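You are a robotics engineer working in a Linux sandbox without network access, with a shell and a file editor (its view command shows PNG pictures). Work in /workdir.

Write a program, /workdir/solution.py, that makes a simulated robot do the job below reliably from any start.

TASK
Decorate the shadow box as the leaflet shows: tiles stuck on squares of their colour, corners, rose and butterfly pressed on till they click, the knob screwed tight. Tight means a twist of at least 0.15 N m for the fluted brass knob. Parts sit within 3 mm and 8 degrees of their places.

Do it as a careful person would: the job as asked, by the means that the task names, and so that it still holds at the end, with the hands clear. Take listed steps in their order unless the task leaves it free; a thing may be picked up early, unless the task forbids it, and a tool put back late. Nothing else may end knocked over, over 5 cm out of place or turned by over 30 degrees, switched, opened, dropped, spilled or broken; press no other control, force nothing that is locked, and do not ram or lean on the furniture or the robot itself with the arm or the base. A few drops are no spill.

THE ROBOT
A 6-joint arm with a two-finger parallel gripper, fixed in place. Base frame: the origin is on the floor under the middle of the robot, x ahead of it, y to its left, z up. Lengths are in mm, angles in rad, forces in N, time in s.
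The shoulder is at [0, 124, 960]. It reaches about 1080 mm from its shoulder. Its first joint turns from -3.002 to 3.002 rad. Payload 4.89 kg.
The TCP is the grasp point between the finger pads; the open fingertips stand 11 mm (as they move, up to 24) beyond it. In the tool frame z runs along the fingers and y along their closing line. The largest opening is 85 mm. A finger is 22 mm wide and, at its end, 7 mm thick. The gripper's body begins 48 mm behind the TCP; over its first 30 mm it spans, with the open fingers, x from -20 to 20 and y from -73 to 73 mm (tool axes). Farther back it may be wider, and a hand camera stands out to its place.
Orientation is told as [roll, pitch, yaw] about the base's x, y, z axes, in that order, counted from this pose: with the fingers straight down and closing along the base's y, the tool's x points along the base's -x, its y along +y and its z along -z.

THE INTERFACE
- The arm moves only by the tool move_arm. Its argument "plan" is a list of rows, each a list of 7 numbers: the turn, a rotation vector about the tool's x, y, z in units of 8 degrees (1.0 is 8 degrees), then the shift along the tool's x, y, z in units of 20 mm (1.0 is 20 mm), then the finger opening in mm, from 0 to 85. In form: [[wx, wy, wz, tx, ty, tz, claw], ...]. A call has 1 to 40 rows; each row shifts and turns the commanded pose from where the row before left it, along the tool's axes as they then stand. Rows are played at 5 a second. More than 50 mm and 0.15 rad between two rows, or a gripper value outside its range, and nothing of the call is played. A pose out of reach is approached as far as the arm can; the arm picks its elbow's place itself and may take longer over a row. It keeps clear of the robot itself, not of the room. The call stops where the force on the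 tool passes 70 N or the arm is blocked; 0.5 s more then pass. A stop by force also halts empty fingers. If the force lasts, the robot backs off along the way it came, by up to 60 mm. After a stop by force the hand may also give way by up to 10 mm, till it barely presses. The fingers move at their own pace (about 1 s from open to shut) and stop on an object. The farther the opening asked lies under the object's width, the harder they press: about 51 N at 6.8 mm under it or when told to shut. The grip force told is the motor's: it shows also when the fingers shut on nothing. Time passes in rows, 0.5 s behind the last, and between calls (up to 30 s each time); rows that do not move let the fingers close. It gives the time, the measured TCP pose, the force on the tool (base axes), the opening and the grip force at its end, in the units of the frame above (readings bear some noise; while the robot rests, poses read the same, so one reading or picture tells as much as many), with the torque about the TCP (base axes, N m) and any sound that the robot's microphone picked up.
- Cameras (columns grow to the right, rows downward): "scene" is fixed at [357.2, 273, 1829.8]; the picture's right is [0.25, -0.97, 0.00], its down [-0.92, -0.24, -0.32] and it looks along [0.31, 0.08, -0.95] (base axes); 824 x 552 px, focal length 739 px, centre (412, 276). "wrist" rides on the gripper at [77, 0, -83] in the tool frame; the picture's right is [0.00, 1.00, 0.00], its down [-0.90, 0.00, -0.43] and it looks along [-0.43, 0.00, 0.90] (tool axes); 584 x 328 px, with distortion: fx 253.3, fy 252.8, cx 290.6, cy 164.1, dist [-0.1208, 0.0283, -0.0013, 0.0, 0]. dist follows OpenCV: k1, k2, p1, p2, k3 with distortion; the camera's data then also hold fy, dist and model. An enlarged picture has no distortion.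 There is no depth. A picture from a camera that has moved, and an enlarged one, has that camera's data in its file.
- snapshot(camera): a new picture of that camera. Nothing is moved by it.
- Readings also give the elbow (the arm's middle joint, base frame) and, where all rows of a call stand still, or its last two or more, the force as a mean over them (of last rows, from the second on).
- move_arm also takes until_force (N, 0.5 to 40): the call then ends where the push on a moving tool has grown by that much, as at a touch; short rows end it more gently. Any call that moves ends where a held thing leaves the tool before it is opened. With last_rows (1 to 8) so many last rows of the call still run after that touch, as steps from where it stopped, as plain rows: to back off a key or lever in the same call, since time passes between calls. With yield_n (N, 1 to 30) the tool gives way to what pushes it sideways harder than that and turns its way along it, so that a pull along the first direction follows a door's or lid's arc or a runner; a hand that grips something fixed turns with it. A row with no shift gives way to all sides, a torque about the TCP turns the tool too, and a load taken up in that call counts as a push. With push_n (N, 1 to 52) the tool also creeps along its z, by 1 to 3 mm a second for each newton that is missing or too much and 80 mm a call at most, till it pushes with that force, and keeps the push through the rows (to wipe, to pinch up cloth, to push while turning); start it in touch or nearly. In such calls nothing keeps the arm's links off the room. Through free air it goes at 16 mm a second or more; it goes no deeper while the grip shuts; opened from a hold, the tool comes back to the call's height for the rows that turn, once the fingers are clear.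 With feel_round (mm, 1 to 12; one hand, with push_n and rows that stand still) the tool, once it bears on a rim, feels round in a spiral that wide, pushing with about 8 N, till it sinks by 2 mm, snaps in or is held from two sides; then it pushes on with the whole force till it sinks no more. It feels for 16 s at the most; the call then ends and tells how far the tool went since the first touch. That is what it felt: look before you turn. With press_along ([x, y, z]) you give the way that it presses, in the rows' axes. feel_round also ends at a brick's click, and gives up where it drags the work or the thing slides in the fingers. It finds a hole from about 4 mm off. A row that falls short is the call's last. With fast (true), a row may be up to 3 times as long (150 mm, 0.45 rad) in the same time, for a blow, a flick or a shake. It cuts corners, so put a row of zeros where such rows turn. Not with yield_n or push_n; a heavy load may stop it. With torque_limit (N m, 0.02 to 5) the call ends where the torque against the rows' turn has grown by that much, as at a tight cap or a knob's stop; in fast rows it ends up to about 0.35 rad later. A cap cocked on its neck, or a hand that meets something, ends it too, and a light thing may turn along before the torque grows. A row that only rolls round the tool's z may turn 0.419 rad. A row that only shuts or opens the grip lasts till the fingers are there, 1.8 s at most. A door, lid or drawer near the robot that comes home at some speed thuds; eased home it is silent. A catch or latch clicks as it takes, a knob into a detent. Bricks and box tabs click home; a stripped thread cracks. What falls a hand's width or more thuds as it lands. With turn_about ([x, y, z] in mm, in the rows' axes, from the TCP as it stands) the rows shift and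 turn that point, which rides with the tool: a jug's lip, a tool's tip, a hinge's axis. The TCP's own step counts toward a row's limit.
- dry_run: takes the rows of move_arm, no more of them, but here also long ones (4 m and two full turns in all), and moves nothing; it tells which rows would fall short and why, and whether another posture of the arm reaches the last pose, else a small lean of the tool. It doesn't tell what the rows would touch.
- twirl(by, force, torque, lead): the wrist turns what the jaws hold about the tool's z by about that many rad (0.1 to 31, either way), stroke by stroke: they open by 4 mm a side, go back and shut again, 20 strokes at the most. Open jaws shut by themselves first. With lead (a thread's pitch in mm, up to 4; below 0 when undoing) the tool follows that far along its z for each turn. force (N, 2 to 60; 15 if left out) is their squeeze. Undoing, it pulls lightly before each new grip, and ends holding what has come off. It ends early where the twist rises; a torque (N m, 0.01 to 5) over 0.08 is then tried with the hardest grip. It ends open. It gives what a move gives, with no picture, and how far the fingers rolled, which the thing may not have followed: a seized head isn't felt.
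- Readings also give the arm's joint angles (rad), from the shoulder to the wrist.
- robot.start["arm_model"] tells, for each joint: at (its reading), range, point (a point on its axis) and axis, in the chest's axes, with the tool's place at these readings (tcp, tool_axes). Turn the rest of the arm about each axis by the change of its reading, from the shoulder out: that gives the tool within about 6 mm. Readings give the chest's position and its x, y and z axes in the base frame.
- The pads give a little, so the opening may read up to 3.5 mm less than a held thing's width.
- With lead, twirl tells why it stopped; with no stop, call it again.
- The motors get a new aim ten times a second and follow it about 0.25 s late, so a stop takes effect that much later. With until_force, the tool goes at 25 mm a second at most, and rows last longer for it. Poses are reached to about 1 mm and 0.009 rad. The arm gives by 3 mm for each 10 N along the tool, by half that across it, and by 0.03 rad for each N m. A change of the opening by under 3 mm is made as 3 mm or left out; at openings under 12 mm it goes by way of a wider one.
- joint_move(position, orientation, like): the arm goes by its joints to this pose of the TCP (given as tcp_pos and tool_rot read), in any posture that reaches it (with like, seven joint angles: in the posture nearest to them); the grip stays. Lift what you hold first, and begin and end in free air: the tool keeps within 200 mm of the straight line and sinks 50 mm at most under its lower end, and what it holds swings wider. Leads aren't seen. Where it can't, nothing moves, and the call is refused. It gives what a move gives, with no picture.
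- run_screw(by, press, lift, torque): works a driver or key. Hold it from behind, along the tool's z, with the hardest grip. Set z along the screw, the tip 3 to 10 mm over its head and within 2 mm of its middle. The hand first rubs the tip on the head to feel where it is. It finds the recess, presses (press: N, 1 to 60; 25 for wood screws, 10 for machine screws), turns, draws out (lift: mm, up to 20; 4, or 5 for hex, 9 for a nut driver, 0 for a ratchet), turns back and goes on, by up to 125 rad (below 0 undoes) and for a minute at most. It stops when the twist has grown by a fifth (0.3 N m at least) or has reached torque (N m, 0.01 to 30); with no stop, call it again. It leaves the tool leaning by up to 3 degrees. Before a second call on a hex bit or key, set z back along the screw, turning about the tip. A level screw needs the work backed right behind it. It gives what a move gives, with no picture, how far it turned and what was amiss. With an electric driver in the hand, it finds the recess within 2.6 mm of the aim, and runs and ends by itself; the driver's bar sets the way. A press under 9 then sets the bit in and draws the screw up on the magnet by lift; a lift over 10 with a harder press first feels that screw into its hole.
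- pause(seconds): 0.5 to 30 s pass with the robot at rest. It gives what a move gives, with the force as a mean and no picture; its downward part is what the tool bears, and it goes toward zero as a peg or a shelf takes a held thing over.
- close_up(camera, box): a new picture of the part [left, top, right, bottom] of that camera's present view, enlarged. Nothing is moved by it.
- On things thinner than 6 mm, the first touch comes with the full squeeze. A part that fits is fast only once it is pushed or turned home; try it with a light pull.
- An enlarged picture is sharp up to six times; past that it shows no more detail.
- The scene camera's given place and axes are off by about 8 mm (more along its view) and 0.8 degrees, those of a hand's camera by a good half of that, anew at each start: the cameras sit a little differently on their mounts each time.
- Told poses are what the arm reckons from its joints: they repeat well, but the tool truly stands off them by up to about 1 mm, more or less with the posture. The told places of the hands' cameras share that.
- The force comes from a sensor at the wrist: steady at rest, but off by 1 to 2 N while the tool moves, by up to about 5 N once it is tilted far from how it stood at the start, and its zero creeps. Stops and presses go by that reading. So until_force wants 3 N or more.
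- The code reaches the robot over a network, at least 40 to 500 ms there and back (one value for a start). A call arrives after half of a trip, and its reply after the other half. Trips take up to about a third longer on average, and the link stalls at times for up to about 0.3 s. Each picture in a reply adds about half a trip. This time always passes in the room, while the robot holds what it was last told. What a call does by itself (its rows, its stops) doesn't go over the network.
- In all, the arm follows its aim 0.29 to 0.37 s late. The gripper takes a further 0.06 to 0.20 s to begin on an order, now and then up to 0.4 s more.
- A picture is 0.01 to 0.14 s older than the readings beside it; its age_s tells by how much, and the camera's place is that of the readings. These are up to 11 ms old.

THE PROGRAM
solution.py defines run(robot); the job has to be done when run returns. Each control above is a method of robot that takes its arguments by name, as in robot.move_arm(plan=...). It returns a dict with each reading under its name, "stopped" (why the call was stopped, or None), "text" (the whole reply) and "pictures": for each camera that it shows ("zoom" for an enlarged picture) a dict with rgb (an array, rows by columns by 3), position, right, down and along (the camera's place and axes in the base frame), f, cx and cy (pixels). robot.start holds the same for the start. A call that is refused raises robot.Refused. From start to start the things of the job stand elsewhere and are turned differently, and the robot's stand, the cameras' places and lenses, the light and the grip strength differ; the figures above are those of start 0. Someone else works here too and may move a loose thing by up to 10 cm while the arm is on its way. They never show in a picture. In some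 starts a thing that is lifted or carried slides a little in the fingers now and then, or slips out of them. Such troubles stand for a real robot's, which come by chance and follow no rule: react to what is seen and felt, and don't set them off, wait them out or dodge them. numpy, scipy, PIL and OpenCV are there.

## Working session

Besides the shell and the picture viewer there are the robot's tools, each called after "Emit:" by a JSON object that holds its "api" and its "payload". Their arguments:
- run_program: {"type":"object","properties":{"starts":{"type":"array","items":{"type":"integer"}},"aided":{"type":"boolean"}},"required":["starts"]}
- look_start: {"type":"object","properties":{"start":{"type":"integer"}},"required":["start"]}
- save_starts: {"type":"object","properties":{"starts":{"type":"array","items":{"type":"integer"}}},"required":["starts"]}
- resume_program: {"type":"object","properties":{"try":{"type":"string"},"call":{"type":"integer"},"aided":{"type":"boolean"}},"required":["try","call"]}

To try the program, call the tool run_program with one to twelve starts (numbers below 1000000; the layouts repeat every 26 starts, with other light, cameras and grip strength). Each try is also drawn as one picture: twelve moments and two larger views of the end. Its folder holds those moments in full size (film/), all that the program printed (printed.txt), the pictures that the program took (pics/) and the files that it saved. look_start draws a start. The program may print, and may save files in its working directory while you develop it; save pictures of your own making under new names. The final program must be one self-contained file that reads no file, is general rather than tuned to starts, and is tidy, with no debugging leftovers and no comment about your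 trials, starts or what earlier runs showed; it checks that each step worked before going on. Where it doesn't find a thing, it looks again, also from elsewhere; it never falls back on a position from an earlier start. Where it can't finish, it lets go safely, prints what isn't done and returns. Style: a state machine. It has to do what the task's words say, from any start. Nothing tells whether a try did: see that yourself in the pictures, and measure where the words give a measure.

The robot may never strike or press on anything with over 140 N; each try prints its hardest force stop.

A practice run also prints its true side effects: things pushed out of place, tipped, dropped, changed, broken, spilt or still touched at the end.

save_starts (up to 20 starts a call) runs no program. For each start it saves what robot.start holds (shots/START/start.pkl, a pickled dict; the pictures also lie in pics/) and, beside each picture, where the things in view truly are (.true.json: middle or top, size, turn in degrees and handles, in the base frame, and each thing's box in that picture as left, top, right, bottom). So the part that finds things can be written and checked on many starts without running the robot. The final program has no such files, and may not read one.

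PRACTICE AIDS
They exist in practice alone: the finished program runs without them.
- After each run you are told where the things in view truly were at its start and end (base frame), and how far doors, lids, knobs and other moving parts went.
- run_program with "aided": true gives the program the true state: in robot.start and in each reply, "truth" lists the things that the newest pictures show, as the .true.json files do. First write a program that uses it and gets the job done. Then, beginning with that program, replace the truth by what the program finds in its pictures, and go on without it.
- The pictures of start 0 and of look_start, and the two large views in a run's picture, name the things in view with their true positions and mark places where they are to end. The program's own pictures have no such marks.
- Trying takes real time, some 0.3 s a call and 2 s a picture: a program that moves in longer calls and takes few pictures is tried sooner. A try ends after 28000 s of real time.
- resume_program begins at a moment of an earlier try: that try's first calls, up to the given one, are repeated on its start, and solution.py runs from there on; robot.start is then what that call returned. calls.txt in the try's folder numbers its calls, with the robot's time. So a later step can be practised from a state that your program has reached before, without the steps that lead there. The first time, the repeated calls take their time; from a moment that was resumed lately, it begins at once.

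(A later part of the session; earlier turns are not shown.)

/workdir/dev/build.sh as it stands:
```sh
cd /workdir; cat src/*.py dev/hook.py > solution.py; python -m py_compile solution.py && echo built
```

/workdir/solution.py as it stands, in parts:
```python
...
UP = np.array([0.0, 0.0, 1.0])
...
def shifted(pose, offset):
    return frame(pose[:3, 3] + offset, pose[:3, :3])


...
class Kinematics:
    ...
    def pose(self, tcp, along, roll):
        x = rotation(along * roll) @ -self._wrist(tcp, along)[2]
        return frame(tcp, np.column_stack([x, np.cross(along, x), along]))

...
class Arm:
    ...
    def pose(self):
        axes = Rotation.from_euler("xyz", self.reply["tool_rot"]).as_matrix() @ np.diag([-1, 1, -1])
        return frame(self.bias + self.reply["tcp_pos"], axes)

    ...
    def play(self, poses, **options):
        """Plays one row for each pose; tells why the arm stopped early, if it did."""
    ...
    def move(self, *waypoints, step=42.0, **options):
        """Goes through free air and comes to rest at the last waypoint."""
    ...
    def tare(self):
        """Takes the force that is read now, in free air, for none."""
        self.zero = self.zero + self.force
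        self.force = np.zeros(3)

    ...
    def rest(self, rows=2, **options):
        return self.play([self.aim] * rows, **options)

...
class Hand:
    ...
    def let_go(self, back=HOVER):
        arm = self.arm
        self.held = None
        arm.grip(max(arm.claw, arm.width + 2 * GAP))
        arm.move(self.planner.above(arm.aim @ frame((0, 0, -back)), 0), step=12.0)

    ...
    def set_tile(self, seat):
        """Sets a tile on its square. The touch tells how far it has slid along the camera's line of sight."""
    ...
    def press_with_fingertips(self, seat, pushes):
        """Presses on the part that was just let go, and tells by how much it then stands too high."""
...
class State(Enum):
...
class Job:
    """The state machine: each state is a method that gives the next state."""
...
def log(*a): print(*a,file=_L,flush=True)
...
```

```bash
cd /workdir; ls runs | tail -20; ls runs/029*; sed -n 160,172p src/90_job.py; cat src/20_kit.py; for d in runs/029*; do cat $d/printed.txt; grep TILT $d/log.txt; done
```

```text
027_start169
027_start171
027_start172
027_start173
027_start174
027_start175
027_start176
027_start177
027_start178
027_start179
027_start180
028_start132
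028_start136
028_start142
028_start171
028_start176
028_start180
029_start142
029_start169
029_start175
runs/029_start142:
calls.txt
data.pkl
film
film.png
leaf0.png
leaf1.png
log.txt
pics
printed.txt
solution.py

runs/029_start169:
calls.txt
data.pkl
film
film.png
leaf0.png
leaf1.png
log.txt
pics
printed.txt
solution.py

runs/029_start175:
calls.txt
data.pkl
film
film.png
leaf0.png
leaf1.png
log.txt
pics
printed.txt
solution.py
        hand, kind = self.hand, self.part.kind
        if kind.tile:
            hand.set_tile(self.seat)
        else:
            hand.put_on(self.seat, self.place.entry)
        if kind is KNOB:
            hand.screw()
        elif kind in CLICKS:
            hand.press(CLICKING)
            self.arm.bear(TOUCH)
        self.part.pose, self.last_grip = self.seat, self.arm.pose
        if kind is TRIM or kind in CLICKS and hand.clicked:
            hand.let_go()
# ---------------------------------------------------------------- the kit

def rectangle(half_x, half_y=None):
    return np.array([[1, 1], [-1, 1], [-1, -1], [1, -1]]) * [half_x, half_y or half_x]


def circle(radius, count=36):
    angles = np.arange(count) * 2 * np.pi / count
    return radius * np.c_[np.cos(angles), np.sin(angles)]


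def mirrored(half, signs):
    return np.vstack([half, np.array(half)[::-1] * signs])


def raised(outline, height):
    return np.c_[outline, np.full(len(outline), float(height))]


def prism(outline, bottom, top):
    return np.array([raised(outline, bottom), raised(outline, top)])


def turned(*profile):
    return np.array([raised(circle(radius), height) for radius, height in profile])


def along_edges(starts, ends, spacing):
    """Points along straight edges, and the direction of the edge at each."""
    counts = np.int32(np.ceil(np.linalg.norm(ends - starts, axis=1) / spacing))
    points = [a + (b - a) * (k + 0.5) / n for a, b, n in zip(starts, ends, counts) for k in range(n)]
    return np.reshape(points, (-1, 3)), np.repeat(unit(ends - starts), counts, axis=0)


class Shape:
    """A body made of solids, each a stack of rings. Marks are rings that show within its outline."""

    def __init__(self, *solids, marks=()):
        self.solids = solids
        self.corners = np.vstack([solid.reshape(-1, 3) for solid in solids])
        self.middle = (self.corners.min(0) + self.corners.max(0)) / 2
        self.radius = np.linalg.norm(self.corners - self.middle, axis=1).max()
        self.height = self.corners[:, 2].max()
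        self.widest = max(solids[0][::-1], key=lambda ring: cv2.contourArea(np.float32(ring[:, :2])))
        spacing = self.radius / 50
        pairs = [(s, np.roll(s, 1, axis=1)) for s in solids] + [(s[:-1], s[1:]) for s in solids]
        starts, ends = (np.vstack([pair[k].reshape(-1, 3) for pair in pairs]) for k in (0, 1))
        self.points = along_edges(starts, ends, spacing)[0]
        self.marks = [along_edges(ring, np.roll(ring, 1, axis=0), 2 * spacing) for ring in marks]


@dataclass(frozen=True, eq=False)
class Kind:
    """A kind of part. Its frame has the origin under its middle or its hole, and z up."""

    name: str
    colours: tuple
    shape: Shape
    width: float       # between the pads
    waist: float       # the height at which the pads take it
    floor: float       # the height that the fingertips stay above
    closings: tuple    # the directions, in degrees, along which the fingers may close
    symmetry: int = 1  # how many ways round it may sit
    spots: tuple = (0,)

    @property
    def tile(self):
        return self.shape is TILE_SHAPE

    @property
    def face(self):
        """The shape and the colours by which it is known when it lies on the table."""
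        return (TILE_TOP, (f"{self.colours[0]} top",)) if self.tile else (self.shape, self.colours)


@dataclass(eq=False)
class Part:
    kind: Kind
    pose: np.ndarray
    score: float = 1.0


@dataclass(eq=False)
class Place:
    """Where on the box a part belongs, and at which step of the leaflet."""

    step: int
    kind: Kind
    seat: np.ndarray
    entry: float = 0.0      # how high over its seat the part meets its pin or the stud
    pin: tuple = (0, 0, 0)  # where a brass pin stands, seen from the seat
    done: bool = False


BOX_HALF, BOX_OPENING, BOX_HEIGHT, BOX_DEPTH = 127.0, 79.0, 36.0, 30.0
BOARD_HALF, BOARD_APART, BOARD_HEIGHT = (140.0, 100.0), 280.0, 8.0
SQUARES = np.array([(-103, y) for y in range(-60, 61, 30)] + [(x, -103) for x in range(-60, 61, 30)], float)
POST_RADIUS, POST_TOP, STUD_HEIGHT, KEYHOLE = 11.0, -9.1, 20.0, 38.0
ANY_WAY = tuple(range(0, 360, 15))

BOX_TOP = Shape(*(prism((rectangle(BOX_HALF, (BOX_HALF - BOX_OPENING) / 2) + (0, (BOX_HALF + BOX_OPENING) / 2))
                        @ rotation(UP * side * np.pi / 2)[:2, :2], -0.1, 0) for side in range(4)))
DOT = Shape(prism(circle(3.8), -0.1, 0))
PIN = Shape(turned((2.5, 0), (2.5, 5), (1.4, 7)))
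TILE_SHAPE = Shape(np.array([raised(rectangle(half), z) for half, z in ((10.2, 0), (11, 0.8), (11, 8.2), (10.2, 9))]))
TILE_TOP = Shape(prism(rectangle(10.7), 8.4, 8.6))
CORNER_SHAPE = Shape(prism([(-16.4, -16.4), (30.4, -16.4), (27.3, -7.7), (16.9, -3.7), (10.3, 10.3),
                            (-3.7, 16.9), (-7.7, 27.3), (-16.4, 30.4)], 0, 2.6),
                     turned((7.5, 2.6), (7.5, 11)), marks=[raised(circle(7.5), 11)])
TRIM_SHAPE = Shape(prism(mirrored(mirrored([(61.8, 0), (53.8, 6.9), (50.8, 12.4), (44, 16.7), (38, 14.8)], (-1, 1)), (1, -1)),
                         0, 6.0))
KNOB_SHAPE = Shape(turned((8.5, 0), (9, 3), (6.3, 4.5), (6.3, 8.5), (12.2, 13.5), (14.5, 17.5), (14.7, 24),
                          (12.3, 28.7), (6, 31), (1, 33)))
ROSE_SHAPE = Shape(turned((15.2, 0), (17.1, 2), (17.2, 8), (14, 10), (9, 13), (3, 15.3)))
BUTTERFLY_SHAPE = Shape(prism(mirrored([(1.2, 12.4), (2.9, 10), (2.6, 7), (4, 7), (9, 14), (16, 18.7), (23.8, 21.2),
                                        (27.5, 17.5), (28.8, 10.5), (27, 4.7), (24, 0.7), (19, -1.7), (22.5, -6),
                                        (23.8, -12.3), (19.5, -18), (13.2, -20.6), (8.5, -18), (4.3, -12.6),
                                        (2.3, -12.6), (0, -20)], (-1, 1)), 0, 2.5),
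                        turned((7, 2.5), (7, 11.7), (3, 13.5)), marks=[raised(circle(7), 11.7)])

TILES = {colour: Kind(f"{colour} tile", (colour, "dark"), TILE_SHAPE, 22, 5, 1.5, (0, 90, 180, 270), 4)
         for colour in ("pink", "teal")}
CORNER = Kind("corner", ("pewter", "dark"), CORNER_SHAPE, 15, 8, 4.2, ANY_WAY)
TRIM = Kind("keyhole trim", ("brass",), TRIM_SHAPE, 30, 4, 1.3, (*range(45, 136, 15), *range(225, 316, 15)),
            spots=(0, -14, 14, -28, 28))
KNOB = Kind("knob", ("brass",), KNOB_SHAPE, 29.5, 21, 13, ANY_WAY, 24)
ROSE = Kind("rose", ("purple",), ROSE_SHAPE, 34, 4.5, 1.5, ANY_WAY, 24)
BUTTERFLY = Kind("butterfly", ("copper",), BUTTERFLY_SHAPE, 14, 8, 4.2, ANY_WAY)
CLICKS = (CORNER, ROSE, BUTTERFLY)
KINDS = (TRIM, ROSE, BUTTERFLY, KNOB, *TILES.values(), CORNER)


def leaflet(square_colours):
    """The places on the box, in the order of the leaflet's steps."""
    pegs = [(rotation(UP * yaw) @ (-109, -109, 0), yaw) for yaw in np.arange(4) * np.pi / 2]
    return ([Place(2, TILES[colour], frame((x, y, 0))) for (x, y), colour in zip(SQUARES, square_colours)]
            + [Place(3, CORNER, frame(origin, yaw=yaw), PIN.height) for origin, yaw in pegs]
            + [Place(4, TRIM, frame((0, 103, 0)), STUD_HEIGHT, (KEYHOLE, 0, 0)),
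               Place(5, KNOB, frame((-28, 103, TRIM_SHAPE.height)), STUD_HEIGHT - TRIM_SHAPE.height),
               Place(6, ROSE, frame((-30, -27.3, POST_TOP)), PIN.height),
               Place(6, BUTTERFLY, frame((30, 30, POST_TOP)), PIN.height)])


The box is decorated.
[ WARN:0@837.168] global loadsave.cpp:1063 imwrite_ Unsupported depth image for selected encoder is fallbacked to CV_8U.
TILT none0:60 grip15:90 grip35:30 tip5:1 tip10:1 tip15:1 tip15:1 tip25:1 tip40:1 long15:1
TILT 0 1 none0:1 grip15:1 grip35:0 tip5:1 tip10:0 tip15:1 tip15:1 tip25:1 tip40:1 long15:1
TILT 20 21 none0:1 grip15:1 grip35:1 tip5:1 tip10:1 tip15:1 tip15:1 tip25:1 tip40:1 long15:0
TILT 30 31 none0:1 grip15:1 grip35:1 tip5:59 tip10:1 tip15:29 tip15:1 tip25:1 tip40:1 long15:1
TILT 40 40 none0:5 grip15:25 grip35:9 tip5:51 tip10:1 tip15:21 tip15:2 tip25:1 tip40:2 long15:1
TILT 50 51 none0:4 grip15:26 grip35:9 tip5:0 tip10:30 tip15:1 tip15:2 tip25:1 tip40:1 long15:60
TILT 60 61 none0:5 grip15:25 grip35:9 tip5:1 tip10:31 tip15:1 tip15:2 tip25:59 tip40:29 long15:1
TILT 70 70 none0:5 grip15:25 grip35:9 tip5:0 tip10:31 tip15:1 tip15:1 tip25:60 tip40:30 long15:1
TILT 80 81 none0:5 grip15:25 grip35:8 tip5:1 tip10:30 tip15:1 tip15:1 tip25:60 tip40:30 long15:1
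TILT 90 91 none0:6 grip15:24 grip35:8 tip5:0 tip10:1 tip15:0 tip15:1 tip25:30 tip40:1 long15:1
TILT 100 101 none0:60 grip15:90 grip35:30 tip5:1 tip10:0 tip15:0 tip15:1 tip25:30 tip40:1 long15:0
TILT 110 111 none0:60 grip15:90 grip35:30 tip5:0 tip10:1 tip15:0 tip15:1 tip25:30 tip40:0 long15:0
The box is decorated.
[ WARN:0@725.113] global loadsave.cpp:1063 imwrite_ Unsupported depth image for selected encoder is fallbacked to CV_8U.
TILT 0 1 none0:1 grip15:0 grip35:1 tip5:1 tip10:0 tip15:1 tip15:1 tip25:0 tip40:1 long15:1
TILT 20 21 none0:1 grip15:0 grip35:1 tip5:0 tip10:1 tip15:1 tip15:1 tip25:1 tip40:0 long15:2
TILT 30 31 none0:1 grip15:1 grip35:0 tip5:0 tip10:1 tip15:0 tip15:1 tip25:0 tip40:1 long15:1
TILT 40 41 none0:1 grip15:1 grip35:7 tip5:0 tip10:1 tip15:1 tip15:2 tip25:0 tip40:1 long15:1
TILT 50 51 none0:1 grip15:0 grip35:7 tip5:1 tip10:1 tip15:1 tip15:1 tip25:0 tip40:1 long15:2
TILT 60 61 none0:1 grip15:1 grip35:7 tip5:1 tip10:0 tip15:1 tip15:1 tip25:1 tip40:1 long15:2
TILT 70 71 none0:1 grip15:1 grip35:6 tip5:1 tip10:1 tip15:2 tip15:1 tip25:1 tip40:1 long15:2
TILT 80 81 none0:1 grip15:1 grip35:7 tip5:1 tip10:0 tip15:1 tip15:1 tip25:1 tip40:1 long15:1
TILT 90 91 none0:1 grip15:1 grip35:7 tip5:1 tip10:1 tip15:1 tip15:1 tip25:1 tip40:0 long15:1
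TILT 100 101 none0:1 grip15:1 grip35:7 tip5:0 tip10:1 tip15:1 tip15:1 tip25:1 tip40:0 long15:1
TILT 110 109 none0:1 grip15:1 grip35:29 tip5:0 tip10:0 tip15:0 tip15:1 tip25:1 tip40:1 long15:0
The box is decorated.
[ WARN:0@754.600] global loadsave.cpp:1063 imwrite_ Unsupported depth image for selected encoder is fallbacked to CV_8U.
TILT none0:8 grip15:30 grip35:32 tip5:8 tip10:6 tip15:8 tip15:3 tip25:30 tip40:4 long15:5
TILT 0 1 none0:1 grip15:1 grip35:2 tip5:1 tip10:1 tip15:1 tip15:0 tip25:2 tip40:1 long15:1
TILT 20 21 none0:1 grip15:1 grip35:1 tip5:1 tip10:0 tip15:0 tip15:1 tip25:2 tip40:1 long15:1
TILT 30 31 none0:1 grip15:1 grip35:2 tip5:1 tip10:1 tip15:1 tip15:0 tip25:2 tip40:1 long15:1
TILT 40 41 none0:0 grip15:14 grip35:16 tip5:0 tip10:0 tip15:1 tip15:90 tip25:99 tip40:60 long15:30
TILT 50 51 none0:1 grip15:14 grip35:16 tip5:31 tip10:61 tip15:1 tip15:99 tip25:99 tip40:99 long15:85
TILT 60 61 none0:1 grip15:8 grip35:16 tip5:22 tip10:29 tip15:52 tip15:1 tip25:31 tip40:1 long15:1
TILT 70 71 none0:1 grip15:8 grip35:16 tip5:1 tip10:1 tip15:30 tip15:1 tip25:31 tip40:1 long15:1
TILT 80 81 none0:1 grip15:8 grip35:17 tip5:1 tip10:0 tip15:1 tip15:0 tip25:30 tip40:1 long15:1
TILT 90 91 none0:1 grip15:8 grip35:16 tip5:1 tip10:1 tip15:1 tip15:1 tip25:31 tip40:0 long15:1
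TILT 100 101 none0:1 grip15:8 grip35:16 tip5:1 tip10:1 tip15:1 tip15:1 tip25:31 tip40:1 long15:0
TILT 110 111 none0:0 grip15:30 grip35:30 tip5:1 tip10:1 tip15:1 tip15:0 tip25:30 tip40:0 long15:1
```

View /workdir/start0/pics/000_scene.png

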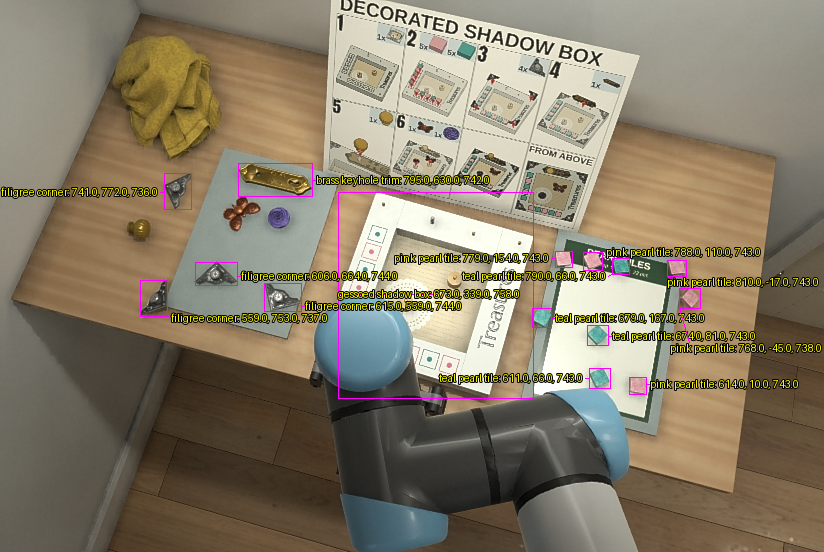

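View /workdir/runs/029_start142/leaf0.png

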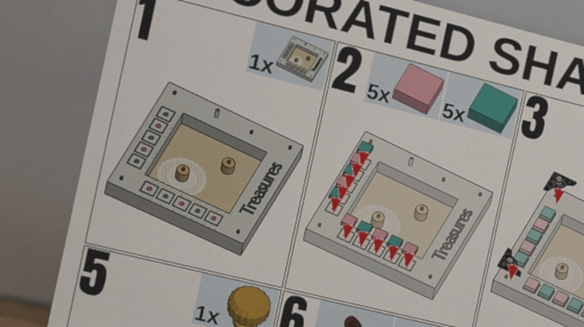

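```bash
cd /workdir; grep -v 'fit\[\|locate\[\|survey\|TILT' runs/029_start142/log.txt | cut -c1-200 | head -90; sed -n 30,75p runs/029_start142/calls.txt | cut -c1-220
```

```text
  FIND_BOX #0 
   boards 0.49 [585.23 378.51 738.  ] -0.8
   calibrate 6 [ 1.45  2.71 -9.65] [571.33 409.68 766.27] yaw -7.04 rms 0.16
   boards 0.74 [590.98 680.96 738.27] -0.3
   boards 0.69 [590.59 119.41 738.27] -0.3
  SURVEY #17 
LOCATE #25 teal tile
   grasp open 31.0 lean 0 tooltilt 0 roll 0.6 slack 492
   took w 21.9 [-0.33  0.   25.83]
  AIM #40 
   put_on [ 0.26 -0.41  0.54] F [-1.12 -0.59  4.6 ]
LOCATE #58 pink tile
   grasp open 31.0 lean 0 tooltilt 0 roll 0.1 slack 497
   took w 21.9 [ 0.33  0.   25.58]
  AIM #72 
   put_on [-0.44  0.01  0.27] F [-1.03 -0.42  4.71]
   bear 15 [-3.37 -1.18 13.76] z 792.1
LOCATE #97 pink tile
   grasp open 31.0 lean 0 tooltilt 0 roll 0.4 slack 373
   took w 21.9 [-0.09  0.   26.17]
  AIM #109 
   put_on [0.44 0.41 0.09] F [-1.35 -0.63  5.84]
   bear 35 [-3.2  -0.56 32.84] z 792.3
LOCATE #135 pink tile
   grasp open 31.0 lean 0 tooltilt 0 roll -0.3 slack 289
   took w 21.9 [-0.03  0.   25.7 ]
  AIM #147 
   put_on [0.25 0.03 0.44] F [-1.17 -1.05  4.94]
   press_on 0.34
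LOCATE #168 pink tile
   grasp open 31.0 lean 0 tooltilt 23 roll -1.5 slack 229
   took w 21.9 [ 0.31  0.   25.61]
  AIM #180 
   put_on [ 0.69 -0.01  0.09] F [-1.1  -0.76  5.07]
   bear 10 [-1.68 -0.83  8.35] z 799.3
   bear 10 [-1.68 -0.83  8.35] z 799.3
   press_on 0.20
LOCATE #206 teal tile
   grasp open 31.0 lean 0 tooltilt 0 roll -0.2 slack 376
   took w 21.9 [ 0.98  0.   25.71]
  AIM #218 
   put_on [0.39 0.26 0.8 ] F [-1.02 -0.51  4.59]
   bear 15 [-3.02 -1.48 12.96] z 799.3
   bear 15 [-3.02 -1.48 12.96] z 799.3
   press_on 0.21
LOCATE #239 teal tile
   grasp open 31.0 lean 25 tooltilt 17 roll 1.0 slack 257
   took w 21.9 [-8.33  0.   26.99]
  AIM #251 
  LAY_DOWN #251 
LOCATE #256 teal tile
   grasp open 31.0 lean 0 tooltilt 0 roll 0.1 slack 394
   took w 21.9 [ 0.    0.   25.82]
  AIM #272 
   put_on [-0.31 -0.08  0.22] F [-0.92 -0.51  4.67]
   bear 15 [-2.65 -1.96 13.9 ] z 799.4
   bear 15 [-2.65 -1.96 13.9 ] z 799.4
   press_on 0.34
LOCATE #297 teal tile
   grasp open 31.0 lean 0 tooltilt 0 roll -0.4 slack 335
   took w 21.9 [-0.38  0.   25.85]
  AIM #309 
   put_on [ 0.17 -0.19  0.84] F [-1.38 -0.94  4.56]
   bear 15 [-3.08 -2.09 14.33] z 799.3
   bear 25 [-2.06 -0.49 23.36] z 799.3
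   press_on 0.20
LOCATE #336 pink tile
   grasp open 31.0 lean 0 tooltilt 0 roll 0.2 slack 256
   took w 21.9 [-0.75  0.   25.83]
  AIM #348 
   put_on [-0.3   0.36  0.81] F [-0.48 -0.34  4.54]
   bear 15 [-0.63 -1.81 13.81] z 799.4
   bear 40 [-5.38 -2.75 37.55] z 799.2
   press_on 0.14
LOCATE #375 teal tile
   grasp open 31.0 lean 0 tooltilt 24 roll 1.4 slack 275
   took w 21.9 [-0.66  0.   26.09]
  AIM #391 
   put_on [ 0.36  0.28 -0.17] F [-1.02 -1.    4.72]
   bear 15 [-2.81 -1.15 13.44] z 799.1
   bear 15 [-2.81 -1.15 13.44] z 799.1
   press_on 0.02
  LEAVE #413 
real 831.5898127555847 {'snapshot': 0.619081974029541, 'move_arm': 731.6773617267609, 'close_up': 72.8999092578888} cpu 28.272611423
   #452 move_arm {} z1101.1 F [1.77, -0.09, -6.31] M [0.11, 0.57, -0.06] w 48.1 heard: thud, thud, thud, thud
30 85.8 s move_arm
31 88.3 s move_arm
32 88.8 s close_up
33 90.9 s move_arm
34 92.6 s move_arm
35 94.5 s move_arm
36 96.2 s move_arm
37 98.9 s move_arm
38 100.4 s move_arm
39 102.5 s move_arm
40 104.8 s move_arm
41 107.8 s move_arm
42 108.2 s close_up
43 109.0 s close_up
44 109.8 s close_up
45 113.5 s move_arm
46 115.4 s move_arm
47 117.1 s move_arm
48 118.8 s move_arm
49 120.6 s move_arm
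50 122.3 s move_arm
51 126.4 s move_arm
52 127.9 s move_arm
53 129.7 s move_arm
54 132.0 s move_arm
55 134.4 s move_arm
56 136.5 s move_arm
57 137.1 s close_up
58 138.1 s close_up
59 141.9 s move_arm
60 142.4 s close_up
61 145.8 s move_arm
62 146.3 s close_up
63 150.1 s move_arm
64 152.6 s move_arm
65 153.2 s close_up
66 155.1 s move_arm
67 157.0 s move_arm
68 158.7 s move_arm
69 161.4 s move_arm
70 162.8 s move_arm
71 164.8 s move_arm
72 167.2 s move_arm
73 170.8 s move_arm
74 171.4 s close_up
75 172.2 s close_up
```

```bash
cd /workdir; cat > dev/probe.py <<'EOF'

CAP=3000
_survey=Job.survey
def _s(j):
    r=_survey(j); b=j.bench
    b.places=[b.places[k] for k in (0,2,4,5,7,9)]
    return r
Job.survey=_s
TREAT=[5,10,15,25,40,7]; DONE=[]
def probe(j,grip,st,limit,tag):
    """push the tile with a pad; st['y'] is the tile's offset along the tool's y"""
    arm=j.arm; y=grip[:3,1]*[1,1,0]; s=-1 if st['y']>0 else 1
    arm.claw=30; arm.move(shifted(grip,st['y']*y+20*UP),step=15) if arm.pose[2,3]>grip[2,3]+5 else None
    arm.move(shifted(grip,st['y']*y+1.5*UP),step=8); arm.rest(); arm.tare()
    gap=(arm.width-22)/2; out=[]; peak=0
    base=arm.aim
    for d in np.arange(gap-0.5,gap+12,0.5):
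        p=shifted(base,s*d*y); arm.play([p]*3)
        into=s*((arm.pose[:3,3]-grip[:3,3])@y-st['y'])-gap; f=-s*arm.force@y; peak=max(peak,f)
        out.append('%.1f:%.1f'%(into,f))
        if f>limit or into>1.3 and f<max(1,peak/2): break
    if f<=limit: st['y']+=s*max(into,0)
    log('PROBE',tag,'STUCK' if f>limit else 'loose','peak %.1f'%peak,' '.join(out))
    arm.play([base]*2)
def tip(j,grip,st,f):
    arm=j.arm; arm.move(shifted(arm.aim,20*UP),step=10)
    j.hand.press_with_fingertips(shifted(j.seat,st['y']*grip[:3,1]*[1,1,0]),(f,))
def _f(j):
    h=j.hand; arm=j.arm; f=TREAT[len(DONE)%6]; DONE.append(f); h.set_tile(j.seat)
    grip=arm.pose; h.held=None; arm.grip(30); st={'y':0.0}
    probe(j,grip,st,2,'set')
    tip(j,grip,st,f); probe(j,grip,st,2,f'tip{f}')
    probe(j,grip,st,55,'break')
    tip(j,grip,st,f); probe(j,grip,st,2,f'retip{f}')
    probe(j,grip,st,55,'break2')
    h.let_go(); arm.grip(70); j.place.done=True; j.effort=0
    return State.CHOOSE
Job.fasten=_f
def _score(job): pass
EOF
sh dev/build.sh; cat dev/probe.py >> solution.py; python -c "import solution"
```

```text
built
```

Emit:
{"api": "run_program", "payload": {"starts": [142,169,175], "aided": true}}

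```text
start 142: the program ran to its end; ended at 1212 s after 614 calls; force stops 0; side effects: none; picture: runs/030_start142/film.png
truly, at the start (base frame, mm): gessoed shadow box middle [570.0, 409.0, 758.0], turned -7.0 degrees; teal pearl tile middle [611.0, 230.0, 739.0], turned -140.0 degrees; pink pearl tile middle [698.0, 232.0, 739.0], turned 12.0 degrees; teal pearl tile middle [653.0, 23.0, 743.0], turned 14.0 degrees; pink pearl tile middle [728.0, 64.0, 743.0], turned -18.0 degrees; teal pearl tile middle [611.0, 51.0, 743.0], turned 94.0 degrees; pink pearl tile middle [604.0, 118.0, 743.0], turned -117.0 degrees; teal pearl tile middle [464.0, 178.0, 743.0], turned -119.0 degrees; pink pearl tile middle [678.0, 162.0, 743.0], turned -69.0 degrees; teal pearl tile middle [705.0, 13.0, 740.0], turned -103.0 degrees; pink pearl tile middle [495.0, 34.0, 743.0], turned 162.0 degrees; filigree corner middle [617.0, 840.0, 736.0], turned -3.0 degrees; filigree corner middle [467.0, 725.0, 744.0], turned 170.0 degrees; filigree corner middle [454.0, 636.0, 746.0], turned -50.0 degrees; filigree corner middle [543.0, 663.0, 744.0], turned 180.0 degrees; brass keyhole trim middle [782.0, 743.0, 734.0], turned 141.0 degrees
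truly, at the end (base frame, mm): gessoed shadow box middle [571.0, 415.0, 758.0], turned -8.0 degrees; teal pearl tile middle [477.0, 488.0, 770.0], turned 172.0 degrees; pink pearl tile middle [698.0, 232.0, 739.0], turned 12.0 degrees; teal pearl tile middle [653.0, 23.0, 743.0], turned 14.0 degrees; pink pearl tile middle [728.0, 64.0, 743.0], turned -18.0 degrees; teal pearl tile middle [469.0, 429.0, 770.0], turned 83.0 degrees; pink pearl tile middle [556.0, 314.0, 770.0], turned -98.0 degrees; teal pearl tile middle [460.0, 368.0, 770.0], turned -98.0 degrees; pink pearl tile middle [497.0, 322.0, 770.0], turned -98.0 degrees; teal pearl tile middle [705.0, 13.0, 739.0], turned -102.0 degrees; pink pearl tile middle [616.0, 305.0, 770.0], turned 172.0 degrees; filigree corner middle [617.0, 840.0, 736.0], turned -3.0 degrees; filigree corner middle [467.0, 725.0, 744.0], turned 170.0 degrees; filigree corner middle [454.0, 636.0, 746.0], turned -50.0 degrees; filigree corner middle [543.0, 663.0, 744.0], turned 180.0 degrees; brass keyhole trim middle [782.0, 743.0, 734.0], turned 141.0 degrees
The box is decorated.

start 169: the program ran to its end; ended at 967 s after 607 calls; force stops 0; side effects: none; picture: runs/030_start169/film.png
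truly, at the start (base frame, mm): gessoed shadow box middle [657.0, -82.0, 758.0], turned -2.0 degrees; teal pearl tile middle [720.0, -288.0, 743.0], turned -116.0 degrees; pink pearl tile middle [661.0, -323.0, 743.0], turned 152.0 degrees; teal pearl tile middle [822.0, -485.0, 740.0], turned -61.0 degrees; pink pearl tile middle [599.0, -444.0, 743.0], turned 5.0 degrees; teal pearl tile middle [808.0, -397.0, 743.0], turned 59.0 degrees; pink pearl tile middle [836.0, -353.0, 740.0], turned -71.0 degrees; teal pearl tile middle [792.0, -312.0, 743.0], turned -154.0 degrees; pink pearl tile middle [538.0, -413.0, 738.0], turned 170.0 degrees; teal pearl tile middle [716.0, -403.0, 743.0], turned 53.0 degrees; pink pearl tile middle [604.0, -383.0, 743.0], turned -30.0 degrees; filigree corner middle [552.0, 271.0, 746.0], turned -2.0 degrees; filigree corner middle [728.0, 324.0, 736.0], turned 96.0 degrees; filigree corner middle [627.0, 245.0, 744.0], turned 161.0 degrees; filigree corner middle [542.0, 146.0, 742.0], turned 26.0 degrees; brass keyhole trim middle [758.0, 130.0, 742.0], turned 40.0 degrees
truly, at the end (base frame, mm): gessoed shadow box middle [657.0, -83.0, 758.0], turned -2.0 degrees; teal pearl tile middle [555.0, -81.0, 770.0], turned -92.0 degrees; pink pearl tile middle [654.0, -188.0, 770.0], turned 178.0 degrees; teal pearl tile middle [822.0, -485.0, 740.0], turned -62.0 degrees; pink pearl tile middle [714.0, -190.0, 770.0], turned 88.0 degrees; teal pearl tile middle [808.0, -396.0, 743.0], turned 59.0 degrees; pink pearl tile middle [594.0, -184.0, 770.0], turned -92.0 degrees; teal pearl tile middle [553.0, -141.0, 770.0], turned 178.0 degrees; pink pearl tile middle [538.0, -413.0, 738.0], turned 171.0 degrees; teal pearl tile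 middle [556.0, -22.0, 770.0], turned 88.0 degrees; pink pearl tile middle [604.0, -383.0, 743.0], turned -30.0 degrees; filigree corner middle [552.0, 271.0, 746.0], turned -2.0 degrees; filigree corner middle [728.0, 324.0, 736.0], turned 96.0 degrees; filigree corner middle [627.0, 245.0, 744.0], turned 161.0 degrees; filigree corner middle [542.0, 146.0, 742.0], turned 26.0 degrees; brass keyhole trim middle [758.0, 130.0, 742.0], turned 40.0 degrees
The box is decorated.

start 175: the program ran to its end; ended at 1086 s after 590 calls; force stops 0; side effects: none; picture: runs/030_start175/film.png
truly, at the start (base frame, mm): gessoed shadow box middle [515.0, 382.0, 758.0], turned -9.0 degrees; teal pearl tile middle [641.0, 195.0, 743.0], turned -86.0 degrees; pink pearl tile middle [384.0, 158.0, 734.0], turned 178.0 degrees; teal pearl tile middle [665.0, 58.0, 743.0], turned -101.0 degrees; pink pearl tile middle [424.0, 105.0, 743.0], turned 142.0 degrees; teal pearl tile middle [700.0, 140.0, 734.0], turned 124.0 degrees; pink pearl tile middle [538.0, 137.0, 743.0], turned -168.0 degrees; teal pearl tile middle [549.0, 200.0, 743.0], turned -60.0 degrees; pink pearl tile middle [467.0, 208.0, 743.0], turned 9.0 degrees; teal pearl tile middle [647.0, 127.0, 743.0], turned -27.0 degrees; pink pearl tile middle [548.0, 37.0, 743.0], turned 101.0 degrees; filigree corner middle [419.0, 718.0, 744.0], turned 60.0 degrees; filigree corner middle [395.0, 615.0, 744.0], turned 169.0 degrees; filigree corner middle [572.0, 738.0, 744.0], turned -40.0 degrees; filigree corner middle [487.0, 834.0, 736.0], turned 50.0 degrees; brass keyhole trim middle [645.0, 680.0, 742.0], turned -90.0 degrees
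truly, at the end (base frame, mm): gessoed shadow box middle [515.0, 383.0, 758.0], turned -10.0 degrees; teal pearl tile middle [422.0, 460.0, 770.0], turned -10.0 degrees; teal pearl tile middle [665.0, 58.0, 743.0], turned -101.0 degrees; pink pearl tile middle [498.0, 283.0, 770.0], turned 170.0 degrees; teal pearl tile middle [700.0, 140.0, 734.0], turned 124.0 degrees; pink pearl tile middle [557.0, 274.0, 770.0], turned 170.0 degrees; teal pearl tile middle [403.0, 343.0, 770.0], turned -100.0 degrees; pink pearl tile middle [467.0, 208.0, 743.0], turned 9.0 degrees; teal pearl tile middle [414.0, 400.0, 770.0], turned -9.0 degrees; pink pearl tile middle [439.0, 291.0, 770.0], turned 80.0 degrees; filigree corner middle [419.0, 718.0, 744.0], turned 60.0 degrees; filigree corner middle [395.0, 615.0, 744.0], turned 169.0 degrees; filigree corner middle [572.0, 738.0, 744.0], turned -40.0 degrees; filigree corner middle [487.0, 834.0, 736.0], turned 50.0 degrees; brass keyhole trim middle [645.0, 680.0, 742.0], turned -90.0 degrees; fluted brass knob middle [520.0, 608.0, 754.0], turned 90.0 degrees
The box is decorated.
```

```bash
cd /workdir; for d in runs/030*; do echo $d; grep 'PROBE\|!!\|heard' $d/log.txt | cut -c7-120; done
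```

```text
runs/030_start142
set loose peak 0.5 -0.3:0.3 -0.3:0.3 0.6:0.1 0.6:0.1 1.5:0.5
tip5 loose peak 0.7 -0.8:0.2 -0.8:0.2 -0.1:0.6 -0.0:0.7 1.2:0.1 1.1:0.1 1.9:0.1
break loose peak 3.0 -0.9:0.2 -0.1:0.7 -0.1:0.8 0.2:3.0 0.2:3.0 2.3:0.4
retip5 loose peak 0.5 -0.4:0.3 -0.4:0.5 0.7:0.4 0.6:0.2 1.4:0.0
break2 loose peak 0.5 -0.1:0.2 -0.1:0.3 0.8:0.5 0.8:0.4 1.6:0.5
set loose peak 0.3 -0.7:0.1 -0.7:0.2 0.3:0.3 1.4:0.2
tip10 loose peak 0.6 -0.4:-0.0 0.4:0.6 0.3:0.4 1.2:0.3 1.1:0.2 2.4:0.2
break loose peak 1.7 -1.2:0.2 -0.1:0.2 -0.1:0.2 0.8:1.6 0.8:1.7 1.7:0.4
retip10 loose peak 1.6 -0.7:0.2 -0.7:0.2 0.6:1.6 1.2:0.4 1.1:0.8 2.6:0.7
break2 loose peak 0.8 -0.8:-0.0 0.3:0.1 0.3:0.0 1.2:0.4 1.2:0.5 2.0:0.8
set loose peak 0.9 -1.0:0.5 0.1:0.5 0.1:0.6 1.1:0.9 1.1:0.7 1.8:0.8
tip15 loose peak 0.9 -0.2:0.7 -0.2:0.8 0.7:0.9 0.6:0.6 1.8:0.8
break loose peak 0.4 -0.5:0.0 0.1:0.1 0.1:0.1 1.3:0.4 1.3:0.3 2.4:0.4
retip15 STUCK peak 2.3 -0.2:-0.1 -0.3:-0.0 0.2:2.3
break2 loose peak 6.0 -0.5:0.3 0.3:1.5 0.3:2.0 0.4:3.5 0.4:3.5 0.8:5.7 1.0:5.9 1.2:6.0 4.1:0.3
set STUCK peak 3.4 -1.2:-0.2 0.1:0.1 0.1:0.1 0.8:1.3 0.8:1.4 1.0:3.4
tip25 loose peak 1.3 -0.9:0.4 0.2:0.3 0.2:0.3 0.8:1.2 0.8:1.3 1.9:0.7
break loose peak 0.1 -0.3:-0.5 -0.3:-0.4 0.6:-0.5 0.6:-0.5 1.6:0.1
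retip25 loose peak 1.3 -0.9:0.4 -0.0:0.3 -0.0:0.3 1.2:0.3 1.2:0.2 2.2:1.3 2.1:0.5
break2 loose peak 2.0 -1.1:0.6 0.3:0.4 0.3:0.3 1.0:0.4 1.0:0.3 1.0:2.0 2.1:0.7
set STUCK peak 2.1 -0.3:0.4 -0.3:0.5 0.1:2.1
tip40 STUCK peak 2.7 -1.0:-0.0 -0.0:0.2 0.0:0.3 0.4:2.7
break loose peak 6.6 -0.8:0.5 -0.0:1.0 -0.0:1.0 0.4:3.3 0.4:3.4 0.5:4.3 1.2:5.8 1.2:5.7 1.8:5.9 2.3:5.9 2.9:5.7 3.
retip40 loose peak 0.5 -1.0:0.2 0.0:0.5 0.0:0.4 1.0:0.5 1.0:0.5 2.0:0.4
break2 loose peak 0.1 -0.6:-0.1 0.4:-0.1 0.4:-0.1 1.5:0.1
set STUCK peak 3.0 -0.4:0.3 -0.4:0.3 0.6:0.6 0.6:0.6 1.0:3.0
tip7 STUCK peak 2.8 -0.4:0.3 -0.4:0.4 0.7:0.5 0.7:0.6 1.1:2.8
break loose peak 5.4 -0.9:0.1 0.2:0.4 0.2:0.5 1.0:1.4 1.1:1.6 1.2:3.6 1.3:3.5 2.0:5.4 2.8:5.1 2.8:4.6 4.6:0.6
retip7 loose peak 0.4 -1.0:0.2 -1.0:0.3 -0.0:0.1 -0.0:0.1 0.9:0.4 0.9:0.4 1.9:0.3
break2 loose peak 0.5 -1.3:0.3 -0.3:0.4 -0.3:0.5 0.8:0.4 0.8:0.3 1.5:0.5
runs/030_start169
set loose peak 1.8 -0.2:0.1 -0.3:0.1 -0.3:0.2 1.3:0.5 1.3:0.6 1.4:1.8 2.8:0.1
tip5 loose peak 0.8 -1.0:0.0 0.2:0.7 0.2:0.5 0.9:0.8 1.4:-0.1
break loose peak 1.1 -0.7:0.1 0.1:0.2 0.1:0.2 1.0:0.1 1.1:1.1 2.1:0.6
retip5 loose peak 0.6 -0.7:0.2 -0.7:0.2 0.4:0.6 0.4:0.4 1.2:0.3 2.0:0.3
break2 loose peak 4.2 -0.7:0.1 -0.0:0.2 -0.0:0.1 1.0:2.1 1.0:2.5 1.2:3.3 1.2:4.2 3.4:0.8
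set loose peak 0.2 0.1:0.1 0.0:0.2 0.0:0.1 1.4:0.2
tip10 STUCK peak 3.1 -0.3:0.2 0.2:0.7 0.2:0.5 0.6:3.1
break loose peak 0.7 -0.3:0.2 -0.3:0.3 1.3:0.7 1.2:0.3 1.2:0.3 2.4:0.7
retip10 loose peak 0.5 -0.8:-0.0 -0.0:0.1 0.7:0.3 0.7:0.1 1.5:0.5
break2 loose peak 0.5 -0.5:0.0 -0.5:0.1 1.0:0.5 0.6:-0.2 1.5:-0.1
set loose peak 0.4 -1.1:0.2 -1.1:0.2 -0.3:0.2 0.4:0.1 0.4:0.0 1.2:0.4 1.2:0.3 2.6:0.2
tip15 loose peak 1.6 -0.9:0.2 0.1:0.2 0.1:0.2 0.5:1.6 0.6:0.3 2.1:0.4
break loose peak 0.4 -0.1:0.2 -0.2:0.3 -0.2:0.3 1.0:0.3 1.0:0.4 1.7:0.3
retip15 loose peak 0.2 -0.5:0.1 -0.5:0.2 -0.5:0.2 1.1:0.2 1.1:0.2 1.1:0.1 2.5:0.2
break2 loose peak 1.5 -0.8:0.3 -0.1:0.3 0.7:0.3 1.0:1.5 1.3:0.3
set STUCK peak 2.6 -0.2:0.1 0.3:0.9 0.4:2.6
tip25 loose peak 0.6 -0.7:0.3 0.3:0.3 0.3:0.3 0.3:0.3 1.8:0.6
break loose peak 1.1 -1.3:0.2 0.1:0.3 0.1:0.3 0.1:0.3 1.3:1.0 1.3:1.1 1.3:1.1 2.6:0.3
retip25 loose peak 0.3 -0.2:0.1 -0.2:0.2 -0.2:0.2 1.3:0.3
break2 loose peak 0.9 -0.3:0.1 -0.4:0.1 1.0:0.2 1.0:0.2 1.9:0.9
set loose peak 0.0 -1.3:-0.0 -0.3:-0.0 0.1:-0.2 0.1:-0.2 0.9:-0.3 1.7:-0.2
tip40 loose peak 0.4 -1.4:0.1 -0.5:0.1 -0.0:0.3 -0.0:0.3 1.6:0.4
break loose peak 6.3 0.1:0.1 0.1:0.3 0.1:0.3 0.5:3.2 0.5:3.2 0.6:3.9 1.1:4.8 1.1:4.6 2.0:5.3 2.0:5.2 2.8:6.3 2.8:6
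retip40 STUCK peak 2.0 -0.4:0.1 -0.3:0.1 0.4:0.2 0.5:1.7 0.5:2.0
break2 loose peak 1.6 -0.4:0.0 -0.5:0.0 0.3:0.0 0.7:1.1 1.7:1.6 2.4:0.6
set loose peak 0.4 -0.4:0.0 -0.4:0.2 -0.4:0.2 0.5:0.4 1.3:0.4
tip7 loose peak 0.7 -1.3:0.0 -0.5:0.1 0.4:0.3 0.4:0.3 1.1:0.7 1.8:0.3
break loose peak 0.1 -0.3:0.0 -0.3:0.1 1.2:-0.0 1.2:-0.0 1.2:-0.1 2.7:-0.1
retip7 loose peak 0.3 -1.3:0.3 -0.5:0.1 0.0:0.1 1.0:0.2 1.0:-0.1 1.5:-0.0
break2 loose peak 1.8 -0.6:0.0 -0.6:0.0 0.0:0.3 0.8:1.8 0.7:0.3 1.7:0.5
runs/030_start175
set loose peak 0.8 -1.4:0.0 -0.5:0.5 -0.5:0.5 0.9:0.7 0.8:0.5 0.8:0.4 2.2:0.8
tip5 loose peak 0.8 -0.9:0.4 -0.1:0.7 0.2:0.7 0.2:0.8 0.9:0.0 1.8:0.5
break loose peak 0.3 -0.6:0.0 -0.6:0.1 0.0:0.2 0.7:0.3 0.7:0.3 2.2:-0.3
retip5 STUCK peak 4.0 -0.8:-0.1 -0.0:0.3 0.4:1.3 0.4:1.5 0.6:4.0
break2 loose peak 2.4 -0.8:-0.0 -0.2:-0.2 -0.2:-0.1 0.2:1.1 0.6:2.4 2.1:1.7 2.0:0.4
set loose peak 0.8 -0.3:-0.1 -0.3:-0.2 -0.3:-0.1 1.2:0.2 1.2:0.0 1.9:0.8
tip10 loose peak 1.3 -0.3:0.6 -0.3:0.7 0.1:1.1 1.0:1.3 1.6:0.6
break loose peak 0.5 -1.2:0.2 -0.5:-0.1 0.4:-0.3 0.3:-0.3 0.7:0.5 1.6:0.2
retip10 STUCK peak 2.3 -0.7:0.5 -0.8:0.4 -0.0:2.3
break2 loose peak 3.5 -0.2:-0.5 -0.2:-0.5 -0.2:-0.6 0.2:2.4 0.2:2.5 0.4:3.4 0.4:3.5 3.0:-0.2
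set loose peak 1.9 -1.2:-0.2 -0.3:0.1 0.0:1.3 0.0:1.9 1.4:0.7
tip15 loose peak 1.5 -0.8:0.2 -0.1:0.2 -0.1:0.1 0.6:0.7 1.0:1.3 1.0:1.5 2.4:0.1
break loose peak 0.1 -0.3:-1.0 -0.3:-1.0 0.9:-0.4 0.5:-0.3 1.7:0.1
retip15 loose peak 2.0 -1.0:0.1 -0.3:0.4 0.1:2.0 1.2:1.2 1.2:1.2 1.7:1.3 2.4:0.9
break2 loose peak 0.9 -0.4:-0.2 -0.5:-0.2 0.4:0.7 0.4:0.5 1.9:0.9
set loose peak 0.3 -0.3:0.2 -0.3:0.3 0.3:0.0 0.4:0.0 1.8:0.1
tip25 STUCK peak 2.1 -0.8:-0.2 -0.9:-0.3 0.1:1.4 0.1:2.1
break loose peak 4.8 -0.3:0.2 -0.3:0.2 0.6:0.8 0.9:0.5 0.9:0.5 1.3:1.8 1.4:4.3 1.5:4.4 1.5:4.8 4.4:1.7
retip25 loose peak 0.7 -0.3:0.5 -0.3:0.7 0.6:0.5 0.6:0.3 1.2:0.4 2.0:0.5
break2 loose peak 0.1 -0.5:-0.1 -0.5:0.1 0.5:-0.3 0.5:-0.5 1.9:-0.3
set loose peak 1.6 -0.1:0.7 -0.1:1.0 -0.1:1.0 1.6:1.6 1.5:0.8
tip40 loose peak 0.5 -0.2:0.3 -0.2:0.3 0.6:0.2 0.6:-0.2 2.0:0.5
break loose peak 5.3 -0.9:0.9 -0.3:0.2 0.2:0.7 0.2:1.0 0.5:3.8 0.5:3.9 0.6:4.5 0.6:4.7 1.8:5.3 1.8:5.0 4.1:0.9
retip40 loose peak 1.5 -0.3:1.3 -0.3:1.5 0.2:1.2 0.1:0.7 1.5:-0.1
break2 loose peak 0.2 -1.0:-0.2 -0.1:-0.4 0.2:0.2 0.2:-0.2 1.5:-0.1
set loose peak 1.2 0.0:-0.2 0.3:0.9 0.4:1.2 2.0:0.2
tip7 loose peak 0.0 -0.2:-0.4 -0.2:-0.3 -0.2:-0.3 1.4:-0.5
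break loose peak 1.4 -0.1:0.4 0.3:1.2 0.3:1.4 1.0:0.6 1.6:0.1
retip7 loose peak 0.0 -0.9:-0.7 -0.9:-0.7 0.6:-0.5 0.5:-0.7 0.5:-0.7 1.3:-0.0 1.8:-0.4
break2 loose peak 0.8 -0.7:0.0 0.1:0.5 0.1:0.8 1.3:0.6 1.3:0.5 2.1:0.5
```

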